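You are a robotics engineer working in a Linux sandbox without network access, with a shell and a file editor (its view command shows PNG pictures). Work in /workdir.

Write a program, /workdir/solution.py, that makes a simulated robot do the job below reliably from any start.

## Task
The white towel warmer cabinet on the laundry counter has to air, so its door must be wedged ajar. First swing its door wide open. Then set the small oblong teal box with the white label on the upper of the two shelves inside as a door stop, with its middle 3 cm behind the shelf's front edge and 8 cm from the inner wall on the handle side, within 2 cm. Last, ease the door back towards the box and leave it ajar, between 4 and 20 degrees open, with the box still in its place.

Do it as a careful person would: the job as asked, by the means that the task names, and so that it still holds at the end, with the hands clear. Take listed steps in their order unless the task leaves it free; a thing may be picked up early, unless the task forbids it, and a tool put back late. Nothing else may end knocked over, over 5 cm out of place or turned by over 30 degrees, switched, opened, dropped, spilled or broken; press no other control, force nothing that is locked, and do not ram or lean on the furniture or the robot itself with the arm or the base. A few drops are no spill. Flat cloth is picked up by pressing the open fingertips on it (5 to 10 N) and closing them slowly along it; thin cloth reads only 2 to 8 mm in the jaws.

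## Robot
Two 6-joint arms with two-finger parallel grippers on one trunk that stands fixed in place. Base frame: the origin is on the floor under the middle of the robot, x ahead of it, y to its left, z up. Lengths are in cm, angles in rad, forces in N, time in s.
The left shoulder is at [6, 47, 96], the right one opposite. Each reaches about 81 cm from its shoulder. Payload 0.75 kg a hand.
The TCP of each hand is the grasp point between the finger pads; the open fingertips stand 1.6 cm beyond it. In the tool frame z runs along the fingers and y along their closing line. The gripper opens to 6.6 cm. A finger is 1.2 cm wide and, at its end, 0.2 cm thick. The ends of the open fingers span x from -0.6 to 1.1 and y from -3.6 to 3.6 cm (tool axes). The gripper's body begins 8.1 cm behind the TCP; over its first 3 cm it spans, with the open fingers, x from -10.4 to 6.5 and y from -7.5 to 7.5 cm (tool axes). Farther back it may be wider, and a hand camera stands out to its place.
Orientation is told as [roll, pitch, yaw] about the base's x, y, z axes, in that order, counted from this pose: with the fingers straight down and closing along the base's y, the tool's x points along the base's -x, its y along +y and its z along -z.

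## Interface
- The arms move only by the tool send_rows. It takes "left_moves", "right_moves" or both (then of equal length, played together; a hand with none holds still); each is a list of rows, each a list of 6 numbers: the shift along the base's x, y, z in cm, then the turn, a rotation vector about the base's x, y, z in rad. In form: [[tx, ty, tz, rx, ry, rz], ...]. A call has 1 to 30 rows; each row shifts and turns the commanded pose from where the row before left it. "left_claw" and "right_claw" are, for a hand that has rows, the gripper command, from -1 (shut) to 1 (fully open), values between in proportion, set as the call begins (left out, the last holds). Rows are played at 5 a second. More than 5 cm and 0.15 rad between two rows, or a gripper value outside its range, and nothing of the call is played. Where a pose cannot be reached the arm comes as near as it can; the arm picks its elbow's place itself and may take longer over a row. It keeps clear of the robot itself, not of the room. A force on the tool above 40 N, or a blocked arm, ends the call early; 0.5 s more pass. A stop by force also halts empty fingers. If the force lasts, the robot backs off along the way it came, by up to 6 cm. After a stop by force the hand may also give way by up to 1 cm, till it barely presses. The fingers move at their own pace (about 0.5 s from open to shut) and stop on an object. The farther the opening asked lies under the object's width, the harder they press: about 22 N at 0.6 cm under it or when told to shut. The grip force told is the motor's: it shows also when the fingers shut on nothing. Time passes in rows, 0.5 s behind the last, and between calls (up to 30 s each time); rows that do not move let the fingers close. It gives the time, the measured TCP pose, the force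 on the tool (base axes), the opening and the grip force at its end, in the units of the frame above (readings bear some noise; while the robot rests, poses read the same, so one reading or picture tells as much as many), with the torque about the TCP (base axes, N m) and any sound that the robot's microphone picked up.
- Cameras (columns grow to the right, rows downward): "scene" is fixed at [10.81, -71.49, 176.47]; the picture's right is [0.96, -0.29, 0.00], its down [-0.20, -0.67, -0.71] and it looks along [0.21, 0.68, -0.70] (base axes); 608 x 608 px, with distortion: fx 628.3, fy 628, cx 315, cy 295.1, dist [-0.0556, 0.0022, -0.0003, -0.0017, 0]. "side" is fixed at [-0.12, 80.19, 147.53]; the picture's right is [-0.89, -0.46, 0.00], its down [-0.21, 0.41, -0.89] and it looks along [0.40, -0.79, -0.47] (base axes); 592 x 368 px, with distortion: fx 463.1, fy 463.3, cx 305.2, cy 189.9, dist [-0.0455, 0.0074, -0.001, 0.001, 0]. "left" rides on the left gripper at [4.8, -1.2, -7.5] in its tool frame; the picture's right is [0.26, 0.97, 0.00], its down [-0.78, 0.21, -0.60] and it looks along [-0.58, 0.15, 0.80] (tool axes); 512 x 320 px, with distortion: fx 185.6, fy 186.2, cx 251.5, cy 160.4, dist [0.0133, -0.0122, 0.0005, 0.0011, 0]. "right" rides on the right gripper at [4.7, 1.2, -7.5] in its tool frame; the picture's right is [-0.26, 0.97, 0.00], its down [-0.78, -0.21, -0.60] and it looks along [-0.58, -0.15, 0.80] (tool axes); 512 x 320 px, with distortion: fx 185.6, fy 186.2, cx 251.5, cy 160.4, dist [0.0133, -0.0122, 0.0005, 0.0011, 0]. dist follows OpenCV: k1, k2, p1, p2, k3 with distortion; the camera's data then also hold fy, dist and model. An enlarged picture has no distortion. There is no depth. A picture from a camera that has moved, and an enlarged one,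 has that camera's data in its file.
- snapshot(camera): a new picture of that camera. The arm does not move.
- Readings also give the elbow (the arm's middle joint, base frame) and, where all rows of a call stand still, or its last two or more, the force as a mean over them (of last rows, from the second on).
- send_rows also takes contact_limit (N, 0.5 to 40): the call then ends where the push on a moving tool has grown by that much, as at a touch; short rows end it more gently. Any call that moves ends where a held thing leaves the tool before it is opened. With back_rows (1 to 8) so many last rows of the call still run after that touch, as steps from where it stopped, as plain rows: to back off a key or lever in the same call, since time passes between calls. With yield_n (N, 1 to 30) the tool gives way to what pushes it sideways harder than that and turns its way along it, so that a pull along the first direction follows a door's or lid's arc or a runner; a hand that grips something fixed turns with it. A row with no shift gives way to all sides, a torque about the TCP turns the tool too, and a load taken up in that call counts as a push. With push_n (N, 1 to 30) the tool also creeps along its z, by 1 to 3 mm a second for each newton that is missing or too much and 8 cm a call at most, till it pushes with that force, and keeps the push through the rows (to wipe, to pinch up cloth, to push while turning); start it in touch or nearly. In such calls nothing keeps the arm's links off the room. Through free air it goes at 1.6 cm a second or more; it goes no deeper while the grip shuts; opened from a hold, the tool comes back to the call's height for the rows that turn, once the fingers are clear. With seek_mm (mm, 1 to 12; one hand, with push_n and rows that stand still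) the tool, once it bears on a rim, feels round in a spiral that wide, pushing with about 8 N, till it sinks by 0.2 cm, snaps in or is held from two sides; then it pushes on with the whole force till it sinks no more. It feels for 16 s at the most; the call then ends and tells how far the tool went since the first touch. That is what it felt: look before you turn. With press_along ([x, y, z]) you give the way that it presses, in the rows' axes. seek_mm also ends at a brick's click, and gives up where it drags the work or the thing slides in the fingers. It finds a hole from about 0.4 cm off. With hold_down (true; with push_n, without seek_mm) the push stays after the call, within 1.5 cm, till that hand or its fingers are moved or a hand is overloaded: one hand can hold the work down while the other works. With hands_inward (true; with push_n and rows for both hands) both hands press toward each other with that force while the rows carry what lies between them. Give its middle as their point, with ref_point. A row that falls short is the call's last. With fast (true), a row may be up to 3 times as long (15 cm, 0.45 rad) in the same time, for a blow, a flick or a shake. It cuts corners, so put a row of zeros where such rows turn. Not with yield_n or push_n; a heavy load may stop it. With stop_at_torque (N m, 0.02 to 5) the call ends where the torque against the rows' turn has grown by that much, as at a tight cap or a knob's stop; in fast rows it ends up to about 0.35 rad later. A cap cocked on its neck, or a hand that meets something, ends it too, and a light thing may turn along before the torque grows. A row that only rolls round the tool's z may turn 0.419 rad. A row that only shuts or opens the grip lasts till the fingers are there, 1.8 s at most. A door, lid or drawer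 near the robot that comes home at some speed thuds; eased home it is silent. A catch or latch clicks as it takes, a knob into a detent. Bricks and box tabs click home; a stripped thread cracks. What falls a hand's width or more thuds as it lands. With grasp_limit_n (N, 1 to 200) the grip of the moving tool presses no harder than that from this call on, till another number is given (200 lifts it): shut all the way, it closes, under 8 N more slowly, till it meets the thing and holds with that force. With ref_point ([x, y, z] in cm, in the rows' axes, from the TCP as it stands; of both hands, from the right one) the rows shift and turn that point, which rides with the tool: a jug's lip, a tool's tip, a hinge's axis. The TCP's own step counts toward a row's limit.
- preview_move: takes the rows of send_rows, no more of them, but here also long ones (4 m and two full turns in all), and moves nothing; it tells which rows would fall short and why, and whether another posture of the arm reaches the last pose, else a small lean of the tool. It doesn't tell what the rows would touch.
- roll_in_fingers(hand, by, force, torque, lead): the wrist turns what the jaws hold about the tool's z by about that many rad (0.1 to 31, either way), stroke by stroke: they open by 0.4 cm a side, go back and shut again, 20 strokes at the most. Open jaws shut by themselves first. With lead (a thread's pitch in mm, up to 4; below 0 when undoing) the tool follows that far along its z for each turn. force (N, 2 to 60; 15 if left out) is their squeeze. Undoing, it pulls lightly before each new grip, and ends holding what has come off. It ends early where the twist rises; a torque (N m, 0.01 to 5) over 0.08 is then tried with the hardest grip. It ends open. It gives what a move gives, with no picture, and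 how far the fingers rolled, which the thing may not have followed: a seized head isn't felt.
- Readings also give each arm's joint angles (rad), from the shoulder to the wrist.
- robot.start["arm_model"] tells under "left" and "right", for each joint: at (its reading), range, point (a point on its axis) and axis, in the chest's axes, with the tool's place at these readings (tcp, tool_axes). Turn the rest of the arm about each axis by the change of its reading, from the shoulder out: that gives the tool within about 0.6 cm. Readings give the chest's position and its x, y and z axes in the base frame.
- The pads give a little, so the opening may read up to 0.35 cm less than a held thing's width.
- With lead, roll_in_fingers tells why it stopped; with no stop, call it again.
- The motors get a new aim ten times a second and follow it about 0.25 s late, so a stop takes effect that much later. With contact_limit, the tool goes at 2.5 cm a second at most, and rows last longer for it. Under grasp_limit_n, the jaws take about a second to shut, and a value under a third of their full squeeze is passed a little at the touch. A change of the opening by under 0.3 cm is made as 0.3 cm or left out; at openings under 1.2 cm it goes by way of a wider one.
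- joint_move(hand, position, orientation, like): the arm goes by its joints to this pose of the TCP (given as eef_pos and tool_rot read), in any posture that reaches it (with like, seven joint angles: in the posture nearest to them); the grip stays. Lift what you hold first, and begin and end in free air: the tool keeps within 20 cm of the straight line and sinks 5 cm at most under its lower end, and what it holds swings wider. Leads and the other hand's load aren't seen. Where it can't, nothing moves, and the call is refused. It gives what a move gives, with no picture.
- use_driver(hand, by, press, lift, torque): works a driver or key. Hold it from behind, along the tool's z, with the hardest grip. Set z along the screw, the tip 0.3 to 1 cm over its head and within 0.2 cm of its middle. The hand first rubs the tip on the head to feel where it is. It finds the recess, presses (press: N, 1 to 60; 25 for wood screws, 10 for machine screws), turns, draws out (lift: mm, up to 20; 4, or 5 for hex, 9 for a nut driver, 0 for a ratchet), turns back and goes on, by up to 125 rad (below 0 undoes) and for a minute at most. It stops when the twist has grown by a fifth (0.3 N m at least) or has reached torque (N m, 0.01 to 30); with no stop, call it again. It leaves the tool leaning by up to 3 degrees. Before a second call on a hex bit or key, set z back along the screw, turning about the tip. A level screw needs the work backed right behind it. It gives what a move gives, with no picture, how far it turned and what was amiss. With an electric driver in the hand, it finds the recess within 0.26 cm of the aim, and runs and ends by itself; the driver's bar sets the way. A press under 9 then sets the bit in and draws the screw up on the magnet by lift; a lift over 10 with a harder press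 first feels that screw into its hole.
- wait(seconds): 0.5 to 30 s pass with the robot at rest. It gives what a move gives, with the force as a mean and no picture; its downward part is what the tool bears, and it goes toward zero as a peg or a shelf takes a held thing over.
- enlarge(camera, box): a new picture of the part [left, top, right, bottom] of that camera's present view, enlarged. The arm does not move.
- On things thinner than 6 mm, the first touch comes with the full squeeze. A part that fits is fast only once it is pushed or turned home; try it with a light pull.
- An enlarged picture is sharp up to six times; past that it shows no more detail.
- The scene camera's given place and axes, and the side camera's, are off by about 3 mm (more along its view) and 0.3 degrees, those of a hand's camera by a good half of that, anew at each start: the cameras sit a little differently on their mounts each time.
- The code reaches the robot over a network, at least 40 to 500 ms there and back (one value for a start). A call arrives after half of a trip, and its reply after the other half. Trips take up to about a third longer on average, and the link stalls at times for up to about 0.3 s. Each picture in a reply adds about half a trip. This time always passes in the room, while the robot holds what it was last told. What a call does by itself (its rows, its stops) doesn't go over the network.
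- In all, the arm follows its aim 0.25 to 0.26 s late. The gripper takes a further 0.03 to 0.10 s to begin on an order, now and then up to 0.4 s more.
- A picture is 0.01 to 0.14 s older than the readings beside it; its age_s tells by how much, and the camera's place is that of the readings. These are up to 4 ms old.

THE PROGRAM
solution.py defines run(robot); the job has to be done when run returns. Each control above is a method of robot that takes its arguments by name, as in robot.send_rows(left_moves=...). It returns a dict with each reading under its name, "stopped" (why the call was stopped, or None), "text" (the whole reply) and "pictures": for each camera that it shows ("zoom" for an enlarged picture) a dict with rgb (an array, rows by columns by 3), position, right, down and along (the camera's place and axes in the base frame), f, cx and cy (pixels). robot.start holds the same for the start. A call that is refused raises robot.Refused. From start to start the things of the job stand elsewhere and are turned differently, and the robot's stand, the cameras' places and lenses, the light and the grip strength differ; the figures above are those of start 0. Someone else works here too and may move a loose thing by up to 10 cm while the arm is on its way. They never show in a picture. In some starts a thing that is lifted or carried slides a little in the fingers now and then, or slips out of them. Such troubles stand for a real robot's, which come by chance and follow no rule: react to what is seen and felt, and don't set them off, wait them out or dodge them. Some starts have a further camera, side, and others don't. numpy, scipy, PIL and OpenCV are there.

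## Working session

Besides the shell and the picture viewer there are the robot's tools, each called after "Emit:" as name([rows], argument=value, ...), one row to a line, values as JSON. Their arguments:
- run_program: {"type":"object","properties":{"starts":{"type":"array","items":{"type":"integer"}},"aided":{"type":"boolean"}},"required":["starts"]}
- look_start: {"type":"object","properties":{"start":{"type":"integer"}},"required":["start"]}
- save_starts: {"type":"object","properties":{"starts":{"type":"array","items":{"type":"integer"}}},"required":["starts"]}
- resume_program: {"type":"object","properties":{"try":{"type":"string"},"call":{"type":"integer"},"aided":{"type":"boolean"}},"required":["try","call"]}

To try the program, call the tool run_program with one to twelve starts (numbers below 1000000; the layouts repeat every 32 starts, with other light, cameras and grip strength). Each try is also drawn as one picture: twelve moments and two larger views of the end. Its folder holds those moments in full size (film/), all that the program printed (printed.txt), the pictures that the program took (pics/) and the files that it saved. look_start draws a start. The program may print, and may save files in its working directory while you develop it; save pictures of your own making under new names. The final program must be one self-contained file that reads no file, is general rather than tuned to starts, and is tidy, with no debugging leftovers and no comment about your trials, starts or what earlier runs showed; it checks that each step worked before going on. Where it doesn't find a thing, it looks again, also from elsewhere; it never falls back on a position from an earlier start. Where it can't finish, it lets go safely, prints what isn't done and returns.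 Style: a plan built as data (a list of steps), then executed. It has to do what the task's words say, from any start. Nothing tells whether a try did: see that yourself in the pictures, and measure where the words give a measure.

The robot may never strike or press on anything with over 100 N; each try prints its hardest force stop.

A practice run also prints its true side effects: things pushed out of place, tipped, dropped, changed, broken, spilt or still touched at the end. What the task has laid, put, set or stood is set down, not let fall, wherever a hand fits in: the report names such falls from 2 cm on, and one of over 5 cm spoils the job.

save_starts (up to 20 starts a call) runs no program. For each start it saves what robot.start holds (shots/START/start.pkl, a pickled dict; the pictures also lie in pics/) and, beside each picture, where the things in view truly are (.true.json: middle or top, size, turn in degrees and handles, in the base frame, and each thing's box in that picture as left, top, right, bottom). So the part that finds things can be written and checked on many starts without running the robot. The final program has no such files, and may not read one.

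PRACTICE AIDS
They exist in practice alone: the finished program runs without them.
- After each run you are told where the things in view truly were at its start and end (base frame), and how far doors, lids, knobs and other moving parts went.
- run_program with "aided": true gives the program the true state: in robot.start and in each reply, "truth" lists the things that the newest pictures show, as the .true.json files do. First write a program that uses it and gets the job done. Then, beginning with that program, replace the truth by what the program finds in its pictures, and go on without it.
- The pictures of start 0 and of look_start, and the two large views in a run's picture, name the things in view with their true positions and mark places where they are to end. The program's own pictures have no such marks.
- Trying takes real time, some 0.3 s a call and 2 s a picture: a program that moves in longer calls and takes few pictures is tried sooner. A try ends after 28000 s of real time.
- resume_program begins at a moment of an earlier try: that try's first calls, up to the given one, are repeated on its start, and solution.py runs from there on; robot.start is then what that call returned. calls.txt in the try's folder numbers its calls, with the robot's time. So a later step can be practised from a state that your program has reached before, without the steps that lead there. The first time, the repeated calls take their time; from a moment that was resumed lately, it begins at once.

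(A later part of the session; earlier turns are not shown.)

```bash
cd /workdir; cat src/a_head.py src/b_geom.py src/c_arm.py
```

```text
"""Wedges the towel warmer's door ajar with the teal box.

The cabinet, its door and the box are found by fitting their shapes to the edges and colours in
the pictures. The cabinet in a hand's own picture also shows where that hand truly is, which
corrects the soft arm's readings. PLAN, at the end, lists the steps; run() carries them out.

Lengths are in cm and angles in rad. The cabinet's frame has its origin on the floor under
the door's hinge, x into the cabinet, y towards the hinge side and z up.
"""
import itertools
from collections import namedtuple
from functools import cached_property

import cv2
import numpy as np
from scipy.optimize import least_squares
from scipy.spatial.transform import Rotation

DEG = np.pi / 180
HANDS = ("left", "right")
OTHER = {"left": "right", "right": "left"}

# The cabinet's shape and what stands round it, as (low corner, high corner) in its frame.
DOOR = ((0.0, -41.8, 87.1), (2.6, 0.2, 114.9))
BODY = ((3.3, -41.8, 86.9), (30.9, 0.3, 114.9))
PLINTH = ((1.5, -41.3, 82.2), (29.5, -0.3, 86.9))
MOUTH = ((-38.8, 89.7), (-2.8, 112.1))
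RIM = ((-40.4, 87.9), (-1.2, 113.9))
SHELF_FRONT, SHELF_Z = 3.9, 100.8
SHELF = ((SHELF_FRONT, MOUTH[0][0], SHELF_Z - 1.2), (28.0, MOUTH[1][0], SHELF_Z))
HANDLE = np.array([-4.0, -38.3, 101.0])
COUNTER_Z = 81.0
COUNTER = ((-23.5, -200.0, 0.0), (35.0, 4.3, COUNTER_Z))
WALLS = (((-31.5, 7.7, 0.0), (200.0, 25.0, 250.0)),
         ((34.5, -200.0, 0.0), (200.0, 25.0, 250.0)),
         ((-200.0, 7.7, 0.0), (-105.0, 25.0, 250.0)),
         ((-5.0, 25.0, 0.0), (200.0, 150.0, 250.0)),
         ((0.0, -200.0, 150.0), (35.0, 7.7, 250.0)))
BOX_SIZE = np.array([11.0, 5.6, 5.5])
BOX = (-BOX_SIZE / 2, BOX_SIZE / 2)

# What the task asks for: the box's middle in the cabinet's frame, and the door's angles.
BOX_GOAL = np.array([SHELF_FRONT + 3.0, MOUTH[0][0] + 8.0, SHELF_Z + BOX_SIZE[2] / 2])
WIDE, AJAR = 96 * DEG, 11 * DEG


# ---------------------------------------------------------------- geometry

def options(*values):
    """All combinations of the values, one array for each kind."""
    return np.array(list(itertools.product(*values)), float).T


def rot(axis, angle):
    """Rotation matrices about the axis 0, 1 or 2, for one angle or an array of them."""
    angle = np.asarray(angle, float)
    i, j = (axis + 1) % 3, (axis + 2) % 3
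    m = np.zeros(angle.shape + (3, 3))
    m[..., axis, axis] = 1
    m[..., i, i] = m[..., j, j] = np.cos(angle)
    m[..., j, i] = np.sin(angle)
    m[..., i, j] = -np.sin(angle)
    return m


def pose(place=(0, 0, 0), turn=np.eye(3)):
    """4 x 4 poses from places and rotation matrices."""
    place, turn = np.asarray(place, float), np.asarray(turn, float)
    m = np.zeros(np.broadcast_shapes(place.shape[:-1], turn.shape[:-2]) + (4, 4))
    m[..., :3, :3], m[..., :3, 3], m[..., 3, 3] = turn, place, 1
    return m


def apply(frame, points):
    return np.asarray(points, float) @ np.swapaxes(frame[..., :3, :3], -1, -2) + (
        frame[..., None, :3, 3] if frame.ndim > 2 else frame[:3, 3])


def inv(frame):
    return np.linalg.inv(frame)


def shifted(frame, shift):
    """The pose moved along the base's axes."""
    return pose(shift) @ frame


def backed(tool, distance):
    """The tool's pose drawn back along its fingers."""
    return tool @ pose((0, 0, -distance))


def moved(frame, parameters):
    """The pose shifted and then turned about its own origin, by rows of six numbers."""
    turn = Rotation.from_rotvec(parameters[..., 3:6]).as_matrix()
    return pose(frame[:3, 3] + parameters[..., :3], turn @ frame[:3, :3])


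def change(a, b):
    """The six numbers that move pose a to pose b."""
    turn = Rotation.from_matrix(b[..., :3, :3] @ np.swapaxes(a[..., :3, :3], -1, -2))
    return np.concatenate([b[..., :3, 3] - a[..., :3, 3], turn.as_rotvec()], -1)


def apart(a, b):
    """How far two poses are apart, with a turn of 10 degrees counted as about 2 cm."""
    gap = change(a, b)
    return max(np.linalg.norm(gap[:3]), 12 * np.linalg.norm(gap[3:]))


def wrap(angle):
    return (angle + np.pi) % (2 * np.pi) - np.pi


def aim(heading, dip, roll=0.0):
    """Tool axes with the fingers pointing along a heading and dipping below the level."""
    return rot(2, heading) @ rot(1, np.pi / 2 + np.asarray(dip)) @ rot(2, roll)


def line(a, b, count):
    return moved(a, np.outer(np.linspace(0, 1, count), change(a, b)))


def door_frame(cabinet, angle):
    return cabinet @ pose(turn=rot(2, -np.asarray(angle)))


def box_distance(points, frame, corners):
    """Signed distance of points from a block that is given by two corners in a frame."""
    low, high = np.asarray(corners, float)
    d = np.abs(apply(inv(frame), points) - (low + high) / 2) - (high - low) / 2
    return np.linalg.norm(np.maximum(d, 0), axis=-1) + np.minimum(d.max(-1), 0)


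# ---------------------------------------------------------------- the arms' model

UPPER_ARM = np.array([6.0, 0.0, 30.0])
FOREARM, HAND_LENGTH, JAW_OPEN = 30.0, 20.0, 6.6
JOINT_LOW = np.array([-2.9, -1.65, 0.42, -2.85, 0.2, -2.85])
JOINT_HIGH = np.array([2.9, 1.15, 2.95, 2.85, 2.1, 2.85])
ROBOT_BLOCKS = (((-25.0, -66.0, 0.0), (22.0, 66.0, 84.0)), ((-24.0, -9.0, 0.0), (0.0, 9.0, 200.0)))

# Balls (x, y, z, radius) that cover the upper arm, the forearm and the hand.
UPPER_BALLS = [(0, y, 3, 3.2) for y in (-2.7, 2.7)] + [(0, 0, z, 3) for z in range(8, 27, 3)] + [
    (x, y, 30, 3) for x in (0.5, 6) for y in (-3, 3)]
FORE_BALLS = [(0, y, 3, 3) for y in (-2.5, 2.5)] + [(0, 0, z, 3) for z in (8, 11, 14, 18)] + [
    (0, y, z, 3) for z in (22, 26, 30) for y in (-2, 2)]
PALM_BALLS = [(-1, 0, -16, 4), (-1, 0, -12, 4), (-6, 0, -12, 2.2), (-8.6, -1, -11.3, 2.5),
              (-8.6, 1, -11.3, 2.5), (4.8, -1, -8, 1.9), (4.8, 1, -8, 1.9)] + [
    (-0.3, y, -9.5, 2.6) for y in (-5.6, -2.8, 0, 2.8, 5.6)]
FINGER_BALLS = [(-0.9, 1.9, -5.8, 1.9), (0.9, 1.9, -5.8, 1.9), (0, 1.4, -3.3, 1.5),
                (0.1, 1.0, -1.6, 1.1), (0.2, 0.6, -0.2, 0.8), (0.25, 0.15, 1.15, 0.5)]
HAND_FROM = len(UPPER_BALLS) + len(FORE_BALLS)
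FINGERS_FROM = HAND_FROM + len(PALM_BALLS)
LOAD_FROM = FINGERS_FROM + 2 * len(FINGER_BALLS)


class Arm:
    """Kinematics of one arm. Both arms' joints count in the right arm's senses."""

    def __init__(self, hand, start):
        model = start["arm_model"][hand]
        self.hand = hand
        self.mount = self.shoulder = np.add(model["point"][1], start["chest position"])
        sense = np.sign(model["axis"][0][2])
        self.senses = np.array([sense, 1, 1, sense, 1, sense])
        self.offsets, self.sightings, self.load = np.zeros(6), [], []

    def joints(self, reading):
        return np.delete(reading[self.hand + "_joint angles"], 2) * self.senses + self.offsets

    def calibrate(self, q, tool, weight):
        """Learns how the joints lie off their readings, from where the tool was seen to be at q."""
        elsewhere = [(r, t, 0.95 * w) for r, t, w in self.sightings if np.linalg.norm(change(t, tool)[:3]) > 2.5]
        self.sightings = elsewhere + [(q - self.offsets, tool, weight)]
        reads, tools, weights = map(np.array, zip(*self.sightings))
        likely = np.r_[np.array([1.5, 1, 1.2, 4, 2.5, 2.5]) * DEG, 0.5, 0.5, 0.5]

        def misfit(x):
            model = shifted(self.links(reads + x[:6])[2], self.mount + x[6:] - self.shoulder)
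            return np.r_[(change(model, tools) * np.outer(weights, [4, 4, 4, 130, 130, 130])).ravel(), x / likely]

        x = least_squares(misfit, np.zeros(9), x_scale=likely, loss="soft_l1").x
        self.offsets, self.shoulder = x[:6], self.mount + x[6:]

    def links(self, q):
        """Poses of the upper arm, the forearm and the tool."""
        q = np.moveaxis(np.asarray(q), -1, 0)
        upper = pose(self.shoulder, rot(2, q[0]) @ rot(1, q[1]))
        fore = upper @ pose(UPPER_ARM, rot(1, q[2]))
        wrist = fore @ pose((0, 0, FOREARM), rot(2, q[3]) @ rot(1, q[4]) @ rot(2, q[5]))
        return upper, fore, wrist @ pose((0, 0, HAND_LENGTH))

    def solve(self, tool):
        """Joint angles for tool poses, and their room to the limits (below 0: out of reach)."""
        w = tool[..., :3, 3] - HAND_LENGTH * tool[..., :3, 2] - self.shoulder
        out, span = np.hypot(w[..., 0], w[..., 1]), np.linalg.norm(w, axis=-1)
        length, lean = np.linalg.norm(UPPER_ARM), np.arctan2(UPPER_ARM[0], UPPER_ARM[2])
        bend = np.arccos(np.clip((span ** 2 - length ** 2 - FOREARM ** 2) / (2 * length * FOREARM), -1, 1))
        waist = np.arctan2(w[..., 1], w[..., 0])
        lift = np.arctan2(out, w[..., 2]) - lean - np.arctan2(
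            FOREARM * np.sin(bend), length + FOREARM * np.cos(bend))
        m = np.swapaxes(rot(2, waist) @ rot(1, lift + bend + lean), -1, -2) @ tool[..., :3, :3]
        q = np.stack([waist, lift, bend + lean, np.arctan2(m[..., 1, 2], m[..., 0, 2]),
                      np.arccos(np.clip(m[..., 2, 2], -1, 1)), np.arctan2(m[..., 2, 1], -m[..., 2, 0])], -1)
        return q, self.room(q)

    def room(self, q):
        wrist = apply(self.links(q)[1], [(0, 0, FOREARM)]).reshape(np.shape(q)[:-1] + (3,)) - self.shoulder
        out = wrist[..., 0] * np.cos(q[..., 0]) + wrist[..., 1] * np.sin(q[..., 0])
        return np.minimum(np.minimum(q - JOINT_LOW, JOINT_HIGH - q).min(-1), (out - 4) / 20)

    def balls(self, q, opening):
        """Middles and radii of the balls that cover the arm, for an array of postures."""
        fingers = [(x, s * (y + opening / 2), z, r) for s in (-1, 1) for x, y, z, r in FINGER_BALLS]
        parts = [np.array(p, float) for p in (UPPER_BALLS, FORE_BALLS, PALM_BALLS + fingers + self.load)]
        middles = [apply(f, p[:, :3]) for f, p in zip(self.links(np.atleast_2d(q)), parts)]
        return np.concatenate(middles, 1), np.concatenate([p[:, 3] for p in parts])

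    def blocks(self, q):
        """The arm as an obstacle to the other one."""
        return list(zip(self.links(q), (((-3, -6, 0), (9, 6, 33)), ((-3, -5, 0), (3, 5, 33)),
                                        ((-11, -8, -20), (6.5, 8, 1.6)))))

    def gaps(self, q, opening, blocks, own=True):
        """Each ball's distance from the blocks and, with own, the hand's from its own arm."""
        middles, radii = self.balls(q, opening)
        gap = np.min([box_distance(middles, *block) for block in blocks], 0)
        if own:
            for block in ((self.links(np.atleast_2d(q))[0], ((-2, -3, 0), (2, 3, 30))),
                          (pose(self.shoulder), ((-7, -7, -15), (7, 7, 4)))):
                gap[:, HAND_FROM:] = np.minimum(gap[:, HAND_FROM:], box_distance(middles[:, HAND_FROM:], *block))
        return gap - radii


def joint_span(a, b):
    """How far two postures are apart; the wrist's joints count for less."""
    return np.linalg.norm((b - a) * (1.0, 1.0, 0.8, 0.35, 0.45, 0.25), axis=-1)


def find_route(start, goal, slack, rng):
    """Joint postures from start to goal along which slack(postures) stays at 0 or more."""
    def walk(a, b):
        return np.linspace(a, b, int(joint_span(a, b) / 0.025) + 2)

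    def free(a, b):
        return slack(walk(a, b)).min() >= 0

    def grow(tree, target, reach):
        nodes, parents = tree
        near = int(np.argmin(joint_span(np.array(nodes), target)))
        share = min(1.0, reach / max(joint_span(nodes[near], target), 1e-9))
        steps = walk(nodes[near], nodes[near] + share * (target - nodes[near]))
        blocked = np.flatnonzero(slack(steps) < 0)
        last = blocked[0] - 1 if len(blocked) else len(steps) - 1
        if last > 0:
            nodes.append(steps[last])
            parents.append(near)
        return last > 0, share == 1.0 and not len(blocked)

    def branch(tree):
        nodes, parents = tree
        index, chain = len(nodes) - 1, []
        while index >= 0:
            chain.append(nodes[index])
            index = parents[index]
        return chain

    if free(start, goal):
        return np.array([start, goal])
    trees = ([start], [-1]), ([goal], [-1])
    for turn in range(2500):
        own, other = trees[turn % 2], trees[1 - turn % 2]
        target = rng.uniform(JOINT_LOW, JOINT_HIGH)
        if turn % 8 < 6:
            centre = start + rng.uniform() * (goal - start)
            target = np.clip(centre + rng.normal(0, 0.6, 6), JOINT_LOW, JOINT_HIGH)
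        if grow(own, target, 0.5)[0] and grow(other, own[0][-1], np.inf)[1]:
            break
    else:
        return None
    route = np.array(branch(trees[0])[::-1] + branch(trees[1])[1:])
    for _ in range(150):
        along = np.r_[0, np.cumsum(joint_span(route[:-1], route[1:]))]
        cut = np.sort(rng.uniform(-0.1, 1.1, 2).clip(0, 1)) * along[-1]
        a, b = np.array([np.interp(cut, along, joint) for joint in route.T]).T
        if ((along > cut[0]) & (along < cut[1])).any() and free(a, b):
            route = np.vstack([route[along < cut[0]], a, b, route[along > cut[1]]])
    return route
```

```bash
cd /workdir; cat src/d_plan.py
```

```text
# ---------------------------------------------------------------- choosing poses

HANDLE_BLOCK = ((-4.6, -39.0, 95.0), (0.0, -37.6, 107.0))
CLUTTER = (COUNTER[0], (*COUNTER[1][:2], COUNTER_Z + 6))
CASING = ((BODY[0], (BODY[1][0], MOUTH[0][0], BODY[1][2])), ((BODY[0][0], MOUTH[1][0], BODY[0][2]), BODY[1]),
          ((*BODY[0][:2], MOUTH[1][1]), BODY[1]))
SILL = (BODY[0], (*BODY[1][:2], MOUTH[0][1]))
COUNTER_PLACES = [(-14, y, COUNTER_Z + BOX_SIZE[2] / 2) for y in (-44, -36, -28)]
LEAD_IN = 7 * DEG

# The turns that leave the box's shape as it is; the first two keep its top up.
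BOX_TURNS = pose(turn=[rot(0, roll) @ rot(2, flip) for roll, flip in options(np.arange(4) * np.pi / 2, (0, np.pi)).T])

# Where a hand looks from: its place, heading and dip in the cabinet's frame.
SHELF_LOOKOUT = (BOX_GOAL + (-23, 0, 6), 0.0, 38 * DEG)
GAP_LOOKOUT = (np.array([-9.0, -52.0, 109.0]), 60 * DEG, 40 * DEG)
BOX_LOOKOUTS = [(np.array([-24.0, y, 104.0]), 0.0, 68 * DEG) for y in (-42, -22, -62)] + [SHELF_LOOKOUT]

# Margins in cm: the least that will do, and one that needs no bettering.
SAFE, GOOD = 1.2, 3.0


def room_blocks(cabinet, solids=(BODY, COUNTER)):
    """What the arms keep clear of, as (frame, corners)."""
    return [(cabinet, c) for c in (*solids, PLINTH, *WALLS)] + [(np.eye(4), c) for c in ROBOT_BLOCKS]


def door_blocks(cabinet, angle):
    return [(door_frame(cabinet, angle), c) for c in (DOOR, HANDLE_BLOCK)]


def rate(arm, tools, opening, blocks, touched=()):
    """Margin of tool poses: the lesser of their clearance and their room in the joints, in cm.

    The fingers may come near the blocks in touched; their load is left out. Also gives the joint angles.
    """
    q, room = arm.solve(tools)
    margin = np.where(room > 0, SAFE + 10 * room, 10 * room)
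    reached = room > 0
    if reached.any():
        gap = arm.gaps(q[reached], opening, blocks)[:, :LOAD_FROM].min(1)
        middles, radii = arm.balls(q[reached], opening)
        for block in touched:
            gap = np.minimum(gap, (box_distance(middles, *block) - radii)[:, :FINGERS_FROM].min(1))
        margin[reached] = np.minimum(margin[reached], gap)
    return margin, q


def rate_stages(arm, stages):
    """Margins [stage, candidate] of moves through stages (tools, opening, blocks, touched)."""
    margins, postures = zip(*(rate(arm, *stage) for stage in stages))
    margins = np.array(margins)
    margins[1:][np.abs(np.diff(postures, axis=0)).max(-1) > 2.0] = -1
    return margins


def handle_grasps():
    """Tool poses on the handle in the door's frame, and a penalty for the slanting ones."""
    heading, dip = options(np.arange(-30, 51, 10) * DEG, np.arange(20, 56, 5) * DEG)
    return pose(HANDLE + (0.2, 0, 0), aim(heading, dip)), np.abs(heading) + np.abs(dip - 30 * DEG)


def plan_pull(arms, cabinet, angles, blocks):
    """For each of the angles the best (margin, hand, grasp) to pull the door there by its handle."""
    grasps, penalty = handle_grasps()
    best = [(-np.inf, None, None)] * len(angles)
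    for hand, arm in arms.items():
        near = backed(grasps, 7)
        stages = [(door_frame(cabinet, a) @ grasps, 1.0, blocks, door_blocks(cabinet, a)) for a in angles]
        held = np.minimum.accumulate(rate_stages(arm, stages))
        away = np.array([rate(arm, door_frame(cabinet, a) @ near, JAW_OPEN,
                              blocks + door_blocks(cabinet, a))[0] for a in angles])
        for k, margin in enumerate(np.minimum(held, np.minimum(away, away[0]))):
            n = np.argmax(np.minimum(margin, GOOD) - 0.5 * penalty)
            if margin[n] > best[k][0]:
                best[k] = (margin[n], hand, grasps[n])
    return best


def push_styles():
    """Ways to hold the shut fingers against the door: radius, height, follow, slant, dip, roll."""
    return options((27, 33, 37.5), (99, 111.5), (0, 0.6), np.arange(-75, 76, 25) * DEG,
                   np.array([15, 35, 55, 75, 90]) * DEG, np.array([-90, 0, 90]) * DEG).T


def push_poses(arm, cabinet, angle, styles, opening_it):
    """Tool poses in which the shut fingers just touch the door's inner or outer face."""
    radius, height, follow, slant, dip, roll = styles.T
    door = door_frame(cabinet, angle)
    side, face = (1, DOOR[1][0]) if opening_it else (-1, DOOR[0][0])
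    place = apply(door, np.stack([np.full_like(radius, face), -radius, height], 1))
    bearing = np.arctan2(*(place - arm.shoulder).T[1::-1])
    halfway = apply(door_frame(cabinet, 55 * DEG), HANDLE) - arm.shoulder
    with_door = np.arctan2(halfway[1], halfway[0]) + 55 * DEG - angle
    turn = aim(bearing + follow * wrap(with_door - bearing) + slant, dip, roll)
    fingers = np.array([(x, s * y, z, r) for s in (-1, 1) for x, y, z, r in FINGER_BALLS])
    tools = pose(place + 6 * side * door[:3, 0], turn)
    for _ in range(4):
        gap = (box_distance(apply(tools, fingers[:, :3]), door, DOOR) - fingers[:, 3]).min(1)
        tools[:, :3, 3] -= side * gap[:, None] * door[:3, 0]
    return tools


def rate_pushes(arm, cabinet, angles, opening_it, blocks):
    """Margins [angle, style] while pushing, and where the hand waits just off the door."""
    styles = push_styles()
    lead = -LEAD_IN if opening_it else LEAD_IN
    stages, off = [], []
    for angle in angles:
        door, handle = door_blocks(cabinet, angle)
        tools = push_poses(arm, cabinet, angle, styles, opening_it)
        stages.append((tools, 0.0, blocks + [handle], [door]))
        tools = push_poses(arm, cabinet, angle + lead, styles, opening_it)
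        off.append(rate(arm, tools, 0.0, blocks + [door, handle])[0])
    return rate_stages(arm, stages), np.array(off)


def plan_push(arms, cabinet, start, goal, blocks):
    """The best (margin, hand, style, angle) for a push from start to goal, or for its first part."""
    angles = np.linspace(start, goal, int(abs(goal - start) / (7 * DEG)) + 2)
    styles = push_styles()
    rated = {hand: rate_pushes(arm, cabinet, angles, goal > start, blocks) for hand, arm in arms.items()}

    def best(first, last):
        found = []
        for hand, (on, off) in rated.items():
            margin = np.minimum(on[first:last + 1].min(0), np.minimum(off[first], off[last]))
            n = np.argmax(np.minimum(margin, GOOD + 1) + 0.2 * on[first:last + 1].mean(0).clip(max=6))
            found.append((margin[n], hand, styles[n], angles[last]))
        return max(found, key=lambda f: f[0])

    last = len(angles) - 1
    whole = best(0, last)
    parts = [(min(best(0, k)[0], best(k, last)[0]), k) for k in range(1, last)]
    if whole[0] >= GOOD - 0.5 or not parts or whole[0] >= max(parts)[0] - 0.5:
        return whole
    return best(0, max(parts)[1])


def plan_rest(arm, q, blocks, keep_off):
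    """A folded tool pose near the posture q, clear of the blocks and well away from those in keep_off."""
    postures = options(np.arange(-120, 121, 10) * DEG, np.arange(-1.0, 0.1, 0.25), (1.2, 1.6, 2.0, 2.4),
                       (0, q[3].clip(-1.5, 1.5)), (0.8, 1.3, 1.8), (0, q[5].clip(-1.5, 1.5))).T
    postures = postures[arm.room(postures) > 0.15]
    gap = np.minimum(arm.gaps(postures, JAW_OPEN, blocks).min(1), 5)
    away = np.minimum(arm.gaps(postures, JAW_OPEN, keep_off, False).min(1), 14)
    return arm.links(postures[np.argmax(3 * gap + away - 3 * joint_span(postures, q))])[2]


def plan_look(arms, cabinet, lookout, blocks):
    """The best (margin, hand, tool) to look from about a place, heading and dip in the cabinet's frame."""
    place, heading, dip = lookout
    swerve, up, ahead = options(np.arange(-30, 31, 15) * DEG, (0, 3), (-3, 0, 3))
    tools = cabinet @ pose(place + np.stack([ahead, 0 * up, up], 1), aim(heading + swerve, dip))
    penalty = np.abs(swerve) + 0.03 * (np.abs(ahead) + up)
    margins = {hand: np.minimum(rate(arm, tools, JAW_OPEN, blocks)[0], GOOD) - penalty for hand, arm in arms.items()}
    hand = max(margins, key=lambda h: margins[h].max())
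    return margins[hand].max(), hand, tools[margins[hand].argmax()]


def box_grasps():
    """Tool poses on the box in its frame, and a penalty for the shallow and the less handy ones."""
    along, up, dip = options((-3.6, -3.0, -2.2, 0.0, 2.2), (-0.2, 0.6), np.r_[25:50:5, 60:121:15] * DEG)
    grasps = pose(np.stack([along, 0 * up, up], 1), aim(0, dip))
    palm = np.array(PALM_BALLS)
    free = (box_distance(apply(grasps, palm[:, :3]), np.eye(4), BOX) - palm[:, 3]).min(1) > 1.5
    return grasps[free], (0.03 * np.abs(along) + 0.3 * up + 0.3 * np.abs(dip - 32 * DEG))[free]


def squared(grasp):
    """The grasp as it is once the pads have drawn the box to their middle and lie flat on it."""
    return pose(grasp[:3, 3] * (1, 0, 1), aim(0, np.arctan2(-grasp[2, 2], grasp[0, 2])))


def way_out(cabinet, box):
    """The shifts that take the box from where it rests into free air."""
    depth, _, height = apply(inv(cabinet), box[:3, 3])
    if height < MOUTH[0][1]:
        return [np.array([0, 0, 4.0])]
    return [np.array([0, 0, 2.3]), cabinet[:3, :3] @ (-6.5 - depth, 0, 2.3)]


def rate_handling(arm, cabinet, angle, box, grasps):
    """Margins for taking the box from a pose, or for leaving it there, with each of the grasps."""
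    tools = box @ grasps
    blocks = room_blocks(cabinet, CASING) + door_blocks(cabinet, angle)
    floors = [(cabinet, c) for c in (COUNTER, SILL, SHELF)]
    stages = [backed(tools, 9), tools] + [shifted(tools, shift) for shift in way_out(cabinet, box)]
    return rate_stages(arm, [(stage, JAW_OPEN, blocks, floors) for stage in stages]).min(0)


def resting_poses(cabinet, places):
    """Box poses at the places in the cabinet's frame; the straight ones first."""
    return np.array([cabinet @ pose(place, rot(2, (yaw + flip) * DEG))
                     for yaw in (0, -5, 5, -10, 10) for place in places for flip in (0, 180)])


def plan_set_down(arm, cabinet, angle, grasps, boxes):
    """For each grasp the best margin for leaving the box in one of the poses, and that pose.

    A nearly straight elbow is avoided, as the joints' friction then reads as a large force.
    """
    margins = np.array([rate_handling(arm, cabinet, angle, box, grasps) for box in boxes])
    stretch = (1.0 - arm.solve(boxes[:, None] @ grasps)[0][..., 2]).clip(0)
    best = np.argmax(np.minimum(margins, 2.0) - 2.5 * stretch - 0.3 * np.linspace(0, 1, len(boxes))[:, None], 0)
    return margins[best, np.arange(len(grasps))], boxes[best]


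def plan_pick(arms, cabinet, angle, box):
    """The best (margin, hand, box, grasp), with the box's frame turned to suit the grasp.

    Grasps that will set the box down top up come first. Of these, one that also serves on the
    shelf comes before one that can only lay the box down better.
    """
    grasps, penalty = box_grasps()
    for turns, places in itertools.product((BOX_TURNS[:2], BOX_TURNS), ([BOX_GOAL], COUNTER_PLACES)):
        found = []
        for hand, arm in arms.items():
            leaving = plan_set_down(arm, cabinet, angle, grasps, resting_poses(cabinet, places))[0]
            for turn in turns:
                margin = np.minimum(rate_handling(arm, cabinet, angle, box @ turn, grasps), leaving)
                merit = np.minimum(margin, 2.2) - penalty
                found.append((merit.max(), margin[merit.argmax()], hand, box @ turn, grasps[merit.argmax()]))
        best = max(found, key=lambda f: f[0])[1:]
        if best[0] >= SAFE:
            break
    return best
```

```bash
cd /workdir; cat src/g_job.py
```

```text
# ---------------------------------------------------------------- the steps

class Job:
    """What is known of the things, and the steps. Each step tells whether it was seen to work."""

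    def __init__(self, robot):
        self.rig = Rig(robot)
        self.arms, self.rng = self.rig.arms, self.rig.rng
        self.cabinet, self.angle = None, 0.0
        self.box, self.hand, self.grasp, self.marks = None, None, None, None
        self.tolerance = 1.2

    def blocks(self, counter=CLUTTER):
        """What the arms keep clear of; unless told otherwise, also of what may lie on the counter."""
        return room_blocks(self.cabinet, (BODY, counter)) + door_blocks(self.cabinet, self.angle)

    def screens(self):
        """What may hide the box from a camera."""
        return room_blocks(self.cabinet, (*CASING, SILL)) + door_blocks(self.cabinet, self.angle)[:1]

    def look(self, hand):
        """A view from the hand. The cabinet in it tells where the hand truly is."""
        arm, tool, view = self.arms[hand], self.rig.tool(hand), self.rig.view(hand)
        seen, merit = fit_tool(view, tool, self.cabinet, self.angle, 0.55 if arm.sightings else 1.1, self.rng)
        if merit > 50:
            arm.calibrate(self.rig.joints(hand), seen, min(merit / 100, 1.2))
            view.frame = self.rig.tool(hand) @ inv(tool) @ view.frame
        return view

    def look_at_door(self, expected, *hand_views):
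        """Sees how far the door is open; tells whether the pictures show it plainly."""
        self.angle, lead = fit_door([*self.rig.fixed_views(), *hand_views], self.cabinet, expected)
        return lead > DOOR_LEAD

    def get_clear(self, hand, keep_off, distance):
        """Folds the arm away if it is nearer than the distance to the blocks in keep_off."""
        arm, q, other = self.arms[hand], self.rig.joints(hand), OTHER[hand]
        if arm.gaps(q, JAW_OPEN, keep_off, False).min() > distance:
            return True
        blocks = self.blocks() + self.arms[other].blocks(self.rig.joints(other))
        return self.rig.travel(hand, plan_rest(arm, q, blocks, keep_off), self.blocks())

    def make_way(self, hand, tools, goal=None):
        """Gets the other arm clear of these poses of the hand, and of the door's sweep to a goal."""
        arm = self.arms[hand]
        busy = [block for q in arm.solve(np.array(tools))[0] for block in arm.blocks(q)]
        if goal is not None:
            busy += [block for a in np.linspace(self.angle, goal, 14) for block in door_blocks(self.cabinet, a)]
        return self.get_clear(OTHER[hand], busy, 5)

    def find_cabinet(self):
        """Finds the cabinet and trims the fixed cameras to it; else draws the hands in for a new look."""
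        views = self.rig.fixed_views()
        place, merit, lead = search_cabinet(views, [(self.rig.view(h), self.rig.tool(h)) for h in HANDS], self.rng)
        if merit < SURE + CLEAR or lead < SEEN:
            for hand, arm in self.arms.items():
                self.rig.follow(hand, [arm.links(self.rig.joints(hand) + (0, -0.15, 0.1, 0, 0, 0))[2]], 1.5)
            return False
        self.cabinet = on_floor(place)
        for camera, view in zip(self.rig.trims, views):
            own = climb(cabinet_judge([view]), place, (0.7, 0.7, 0.5, 0.7 * DEG), (1.7, 1.2), self.rng)[0]
            self.rig.trims[camera] = self.cabinet @ inv(on_floor(own))
        return True

    def take_handle(self, hand, target):
        """Comes up to the handle, looking on the way, and grips it."""
        rig = self.rig
        rig.grip(hand, JAW_OPEN)
        stations = np.array([backed(target, d) for d in (18, 12, 7)])
        stations = stations[rate(self.arms[hand], stations, JAW_OPEN, self.blocks())[0] > 0]
        if not len(stations) or not rig.travel(hand, stations[0], self.blocks()):
            return False
        for station in [*stations[1:], backed(target, 3.5)]:
            self.look(hand)
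            if not rig.follow(hand, [station], 1.5):
                return False
        return (rig.follow(hand, [target], 1.0) and rig.settle(hand, target)
                and 0.4 < rig.grip(hand, 0.0) < 1.8)

    def pull_door(self, limit):
        """Pulls the door by its handle towards an angle, as far as one grasp allows."""
        rig, start = self.rig, self.angle
        angles = np.linspace(start, limit, int((limit - start) / (5 * DEG)) + 2)
        plans = plan_pull(self.arms, self.cabinet, angles, room_blocks(self.cabinet, (BODY, CLUTTER)))
        reach = max(range(1, len(angles)), key=lambda k: min(plans[k][0], GOOD - 0.2) + 0.4 * angles[k])
        margin, hand, grasp = plans[reach]
        way = door_frame(self.cabinet, angles[:reach + 1]) @ grasp
        if margin < SAFE or not self.make_way(hand, [backed(way[0], 15), *way[::3]], angles[reach]):
            return
        expected = start
        if self.take_handle(hand, way[0]):
            grasp = inv(door_frame(self.cabinet, start)) @ rig.tool(hand)
            handle = inv(grasp) @ np.r_[HANDLE, 1]
            for end, step in ((min(start + 8 * DEG, angles[reach]), 0.5), (angles[reach], 1.2)):
                grasp = inv(door_frame(self.cabinet, expected)) @ rig.tool(hand)
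                went = rig.follow(hand, door_frame(self.cabinet, np.linspace(expected, end, 9)[1:]) @ grasp, step)
                x, y = (inv(self.cabinet) @ rig.tool(hand) @ handle)[:2]
                expected = wrap(np.arctan2(HANDLE[1], HANDLE[0]) - np.arctan2(y, x))
                if not went or rig.opening(hand) < 0.4:
                    break
        rig.grip(hand, JAW_OPEN)
        if box_distance(rig.tool(hand)[:3, 3], *door_blocks(self.cabinet, expected)[1]) < 4:
            rig.draw_back(hand, 7)
        self.look_at_door(expected)

    def push_door(self, goal):
        """Pushes the door with the shut fingers towards an angle, as far as one hand reaches."""
        rig, start, opening_it = self.rig, self.angle, goal > self.angle
        margin, hand, style, end = plan_push(self.arms, self.cabinet, start, goal,
                                             room_blocks(self.cabinet, (BODY, CLUTTER)))
        onward = 1 if opening_it else -1

        def way(*angles):
            return [push_poses(self.arms[hand], self.cabinet, a, style[None], opening_it)[0] for a in angles]

        waiting, felt = start - onward * LEAD_IN, end - onward * 3 * DEG
        if margin < SAFE / 2 or not self.make_way(hand, way(*np.linspace(waiting, end, 6)), end):
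            return
        rig.grip(hand, 0.0)
        if not rig.travel(hand, *way(waiting), self.blocks()):
            self.look_at_door(start)
            return
        went = rig.follow(hand, way(*np.linspace(waiting, felt, 20)[1:]), 0.9)
        sweep = np.linspace(waiting, end + onward * LEAD_IN, 120)
        felt = sweep[np.argmin([apart(rig.tool(hand), tool) for tool in way(*sweep)])]
        self.look_at_door(max(felt, start) if opening_it else min(felt, start))
        rest = np.clip(onward * (end - self.angle), 0, 5 * DEG) * onward
        if went and end == goal and rig.follow(hand, way(*np.linspace(felt, felt + rest, 4)[1:]), 0.6):
            felt, self.angle = felt + rest, self.angle + rest
        rig.follow(hand, shifted(way(*np.linspace(felt, felt - onward * LEAD_IN, 4)[1:]), (0, 0, 1.5)), 1.2)
        self.look_at_door(self.angle)

    def unlatch(self):
        """Opens the door far enough for a hand to get behind it."""
        if self.angle < 30 * DEG:
            self.pull_door(60 * DEG)
        return self.angle > 22 * DEG

    def is_wide(self):
        return self.angle > WIDE - 4 * DEG

    def swing_wide(self):
        if not self.is_wide():
            self.push_door(WIDE)
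        return self.is_wide()

    def look_from(self, lookout):
        """A hand's view from a lookout, or None if no hand gets there."""
        margin, hand, tool = plan_look(self.arms, self.cabinet, lookout, self.blocks())
        if margin < 0 or not self.make_way(hand, [tool]) or not self.rig.travel(hand, tool, self.blocks()):
            return None
        self.rig.grip(hand, JAW_OPEN)
        return self.look(hand)

    def check_open(self):
        """Looks in from close by, which also shows where the hand truly is in front of the shelf."""
        view = self.look_from(SHELF_LOOKOUT)
        return view is not None and self.look_at_door(self.angle, view) and self.is_wide()

    def find_box(self):
        """Looks with the fixed cameras, then with a hand from one place after another."""
        for lookout in [None] + BOX_LOOKOUTS:
            views = [self.look_from(lookout)] if lookout else []
            if None not in views:
                views += self.rig.fixed_views()
                self.angle = fit_door(views, self.cabinet, self.angle)[0]
                self.box, merit = search_box(views, self.cabinet, self.screens(), self.rng)
                if merit > SURE:
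                    if abs(self.box[2, 0]) > 0.7:
                        self.box = turn_to_top(views, self.box)
                    return True
        return False

    def track_box(self, view, doubt):
        """Looks whether the box still is about where it was, and places it better."""
        box = sight_box(view, self.box, doubt * DEG, self.screens(), self.rng)
        if box is not None:
            self.box = box
        return box is not None

    def come_round_box(self, hand, grasp):
        """Brings the open fingers round the box, looking before each move."""
        rig = self.rig
        entry = next((d for d in np.arange(3, 9, 0.25)
                      if box_distance(apply(grasp, (0.25, 0, 1.6 - d)), np.eye(4), BOX) > 1.5), 9)
        for distance, doubt in ((entry + 3, 2), (entry, 1), (entry, 0.4), (entry, 0.4), (entry, 0.4)):
            if not self.track_box(self.look(hand), doubt):
                return False
            off = change(grasp, inv(self.box) @ backed(rig.tool(hand), -entry))
            if (np.abs(off) < (1.2, 0.25, 1.2, 4 * DEG, 4 * DEG, 4 * DEG)).all():
                break
            if not rig.follow(hand, [backed(self.box @ grasp, distance)], 1.0):
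                return False
        return all(rig.follow(hand, [backed(self.box @ grasp, distance)], 0.6) for distance in (entry / 2, 0))

    def view_of_load(self):
        """A view from the hand that holds the box, placed in the tool's frame."""
        view = self.rig.view(self.hand)
        view.frame = inv(self.rig.tool(self.hand)) @ view.frame
        return view

    def hold(self, hand, grasp):
        """Notes which hand has the box, if any, and how."""
        self.hand, self.grasp = hand, grasp
        for arm in self.arms.values():
            arm.load = [(*apply(inv(grasp), (x, 0, 0)), 3.6) for x in (-3, 0, 3)] if arm.hand == hand else []

    def feels_box(self):
        """Whether a hand still has the box between its fingers."""
        if self.hand and abs(self.rig.opening(self.hand) - BOX_SIZE[1]) > 0.9:
            self.hold(None, None)
        return self.hand is not None

    def check_grasp(self):
        """Whether the box is felt and seen in the hand; notes how it lies there. A slide has to show clearly."""
        if not self.feels_box():
            return False
        grasp, merit = fit_grasp(self.view_of_load(), self.marks, self.grasp, 4.0, 40 * DEG, self.rng)
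        seen = merit > (SEEN if apart(grasp, self.grasp) < 1.0 else CLEAR)
        if seen:
            self.hold(self.hand, grasp)
        return seen

    def held_well(self):
        """Whether the pads lie on the box's sides rather than on their edges."""
        return box_distance(self.grasp[:3, 3], np.eye(4), BOX) < -1.1

    def pick_box(self):
        """Grips the box and lifts it; draws back if it isn't where it was seen."""
        rig = self.rig
        margin, hand, self.box, grasp = plan_pick(self.arms, self.cabinet, self.angle, self.box)
        stations = np.array([backed(self.box @ grasp, d) for d in (14, 11, 9)])
        blocks = self.blocks(COUNTER) + [(self.box, BOX)]
        if margin < SAFE / 2 or not self.make_way(hand, [stations[0], self.box @ grasp]):
            return False
        rig.grip(hand, JAW_OPEN)
        station = stations[np.argmax(np.minimum(rate(self.arms[hand], stations, JAW_OPEN, blocks)[0], 2))]
        if not rig.travel(hand, station, blocks):
            return False
        if self.come_round_box(hand, grasp) and abs(rig.grip(hand, 0.0) - BOX_SIZE[1]) < 0.6:
            return self.lift_box(hand)
        rig.grip(hand, JAW_OPEN)
        rig.follow(hand, [station], 1.2)
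        return False

    def lift_box(self, hand):
        """Learns how the gripped box looks and lifts it; puts it back if it then hangs by its edge."""
        tool = self.rig.tool(hand)
        self.hold(hand, squared(inv(self.box) @ tool))
        view = self.view_of_load()
        outline_marks = box_marks(apply(self.grasp, view.frame[:3, 3]))
        self.hold(hand, fit_grasp(view, outline_marks, self.grasp, 1.5, DEG, self.rng)[0])
        self.marks = learn_marks(view, inv(self.grasp))
        self.rig.follow(hand, [shifted(tool, shift) for shift in way_out(self.cabinet, self.box)], 1.0)
        seen = self.check_grasp()
        if seen and self.held_well():
            return True
        if seen:
            self.set_down(self.box[None])
        self.put_away()
        return False

    def set_down(self, boxes):
        """Sets the held box down in the best of the poses, lets go and draws the hand back."""
        rig, hand, planned = self.rig, self.hand, self.grasp
        (margin,), (box,) = plan_set_down(self.arms[hand], self.cabinet, self.angle, planned[None], boxes)
        *near, far = way_out(self.cabinet, box)
        outside = shifted(box, far) @ planned

        def still_fit():
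            return self.check_grasp() and (apart(planned, self.grasp) < 1.0 or self.held_well() and rate_handling(
                self.arms[hand], self.cabinet, self.angle, box, self.grasp[None])[0] > 0)

        def reach(shift):
            target = shifted(box, shift) @ self.grasp
            went = rig.follow(hand, [target], 1.0) or apart(rig.tool(hand), target) < 1.5
            return went and still_fit() and (rig.settle(hand, shifted(box, shift) @ self.grasp, 0.5)
                                             or apart(rig.tool(hand), box @ self.grasp) < 1.2)

        if not (margin > SAFE / 2 and self.make_way(hand, [box @ planned, outside])
                and rig.travel(hand, outside, self.blocks(COUNTER), 2.0) and rig.settle(hand, outside, 0.6)
                and still_fit() and rig.settle(hand, shifted(box, far) @ self.grasp, 0.8)):
            return False
        if not all(reach(shift) for shift in [*near, (0, 0, 0.9)]):
            rig.follow(hand, [shifted(rig.tool(hand), (0, 0, 1.5)), outside], 1.0)
            return False
        rig.settle(hand, shifted(box, (0, 0, -0.3)) @ self.grasp, 0.45, 2)
        self.let_go()
        return True

    def let_go(self):
        hand, self.box = self.hand, self.rig.tool(self.hand) @ inv(self.grasp)
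        self.hold(None, None)
        self.rig.grip(hand, JAW_OPEN)
        self.rig.draw_back(hand, 9)

    def put_away(self):
        """Frees the hand of the box without letting it fall: on the counter by sight, or else by feel."""
        def height():
            return self.rig.tool(self.hand)[2, 3] - COUNTER_Z

        if self.check_grasp():
            self.set_down(resting_poses(self.cabinet, COUNTER_PLACES))
        if self.feels_box() and height() > 15:
            box = plan_set_down(self.arms[self.hand], self.cabinet, self.angle, self.grasp[None],
                                resting_poses(self.cabinet, COUNTER_PLACES))[1][0]
            self.rig.travel(self.hand, shifted(box @ self.grasp, (0, 0, 11)), self.blocks(COUNTER), 2.0)
        if self.feels_box():
            rows = np.tile([0, 0, -1.0, 0, 0, 0], (int(np.clip(height() - 1, 1, 30)), 1))
            self.rig.send(self.hand, rows, contact_limit=20)
            self.let_go()

    def place_box(self):
        """Sets the box on the shelf; if this grasp won't do for that, lays it down for a new one."""
        placed = self.set_down(resting_poses(self.cabinet, [BOX_GOAL]))
        self.put_away()
        return placed

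    def keep_open(self):
        return self.unlatch() and self.swing_wide()

    def box_in_place(self, view, doubt, tolerance):
        """Whether the view shows the box at its goal, with one end sticking out towards the door."""
        if view is None or not self.track_box(view, doubt):
            return False
        seen = inv(self.cabinet) @ self.box
        off = seen[:3, 3] - BOX_GOAL
        return np.linalg.norm(off[:2]) < tolerance and abs(off[2]) < tolerance and abs(seen[0, 0]) > 0.85

    def check_box(self):
        """Measures the box's place; once it has been set anew, more of what the task allows will do."""
        placed = self.box_in_place(self.look_from(SHELF_LOOKOUT), 2, self.tolerance)
        self.tolerance = 1.6
        return placed

    def is_ajar(self):
        return abs(self.angle - AJAR) < 5 * DEG

    def ease_door(self):
        """Pushes the door back gently, or pulls it if it has gone too far."""
        self.look_at_door(self.angle)
        for _ in range(2):
            if self.is_ajar():
                break
            move = self.push_door if self.angle > AJAR else self.pull_door
            move(AJAR)
        return self.is_ajar()

    def check_gap(self):
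        """Looks in past the door's edge: the door has to be ajar and the box still in its place."""
        view = self.look_from(GAP_LOOKOUT)
        return (view is not None and self.look_at_door(self.angle, view) and self.is_ajar()
                and self.box_in_place(view, 0.3, 2.0))

    def clear_hands(self):
        """Takes the hands away from the cabinet and looks at the door once more."""
        for hand in HANDS:
            if not self.get_clear(hand, [(self.cabinet, BODY)] + door_blocks(self.cabinet, self.angle), 10):
                return False
        self.look_at_door(self.angle)
        return self.is_ajar()

    def give_up(self):
        """Lays down what is held and takes the hands away."""
        self.put_away()
        if self.cabinet is not None:
            self.clear_hands()


# ---------------------------------------------------------------- the plan

# A step that fails sends the plan back to the step whose act is named under back, until its tries are spent.
Step = namedtuple("Step", "name act tries back")

PLAN = [
    Step("find the cabinet", Job.find_cabinet, 3, Job.find_cabinet),
    Step("pull the door open by its handle", Job.unlatch, 4, Job.unlatch),
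    Step("swing the door wide open", Job.swing_wide, 5, Job.unlatch),
    Step("look into the open cabinet", Job.check_open, 4, Job.unlatch),
    Step("find the box", Job.find_box, 2, Job.find_box),
    Step("pick up the box", Job.pick_box, 8, Job.find_box),
    Step("set the box on the upper shelf", Job.place_box, 6, Job.find_box),
    Step("have the door wide open", Job.keep_open, 4, Job.keep_open),
    Step("check the box's place", Job.check_box, 4, Job.find_box),
    Step("ease the door back until it is ajar", Job.ease_door, 3, Job.ease_door),
    Step("check the door and the box through the gap", Job.check_gap, 2, Job.keep_open),
    Step("clear the hands", Job.clear_hands, 3, Job.ease_door),
]


def attempt(robot, act, job):
    """Whether the act worked; one that breaks off at a refused call or a failed calculation has not."""
    try:
        return bool(act(job))
    except (robot.Refused, ValueError) as error:
        print("broke off:", error)
        return False


def run(robot):
    job, acts = Job(robot), [step.act for step in PLAN]
    index, failures = 0, [0] * len(PLAN)
    while index < len(PLAN):
        step = PLAN[index]
        worked = attempt(robot, step.act, job)
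        print("done:" if worked else "did not work:", step.name)
        failures[index] += not worked
        if failures[index] == step.tries:
            attempt(robot, Job.give_up, job)
            print("NOT DONE:", "; ".join(step.name for step in PLAN[index:]))
            return
        index = index + 1 if worked else acts.index(step.back)
```

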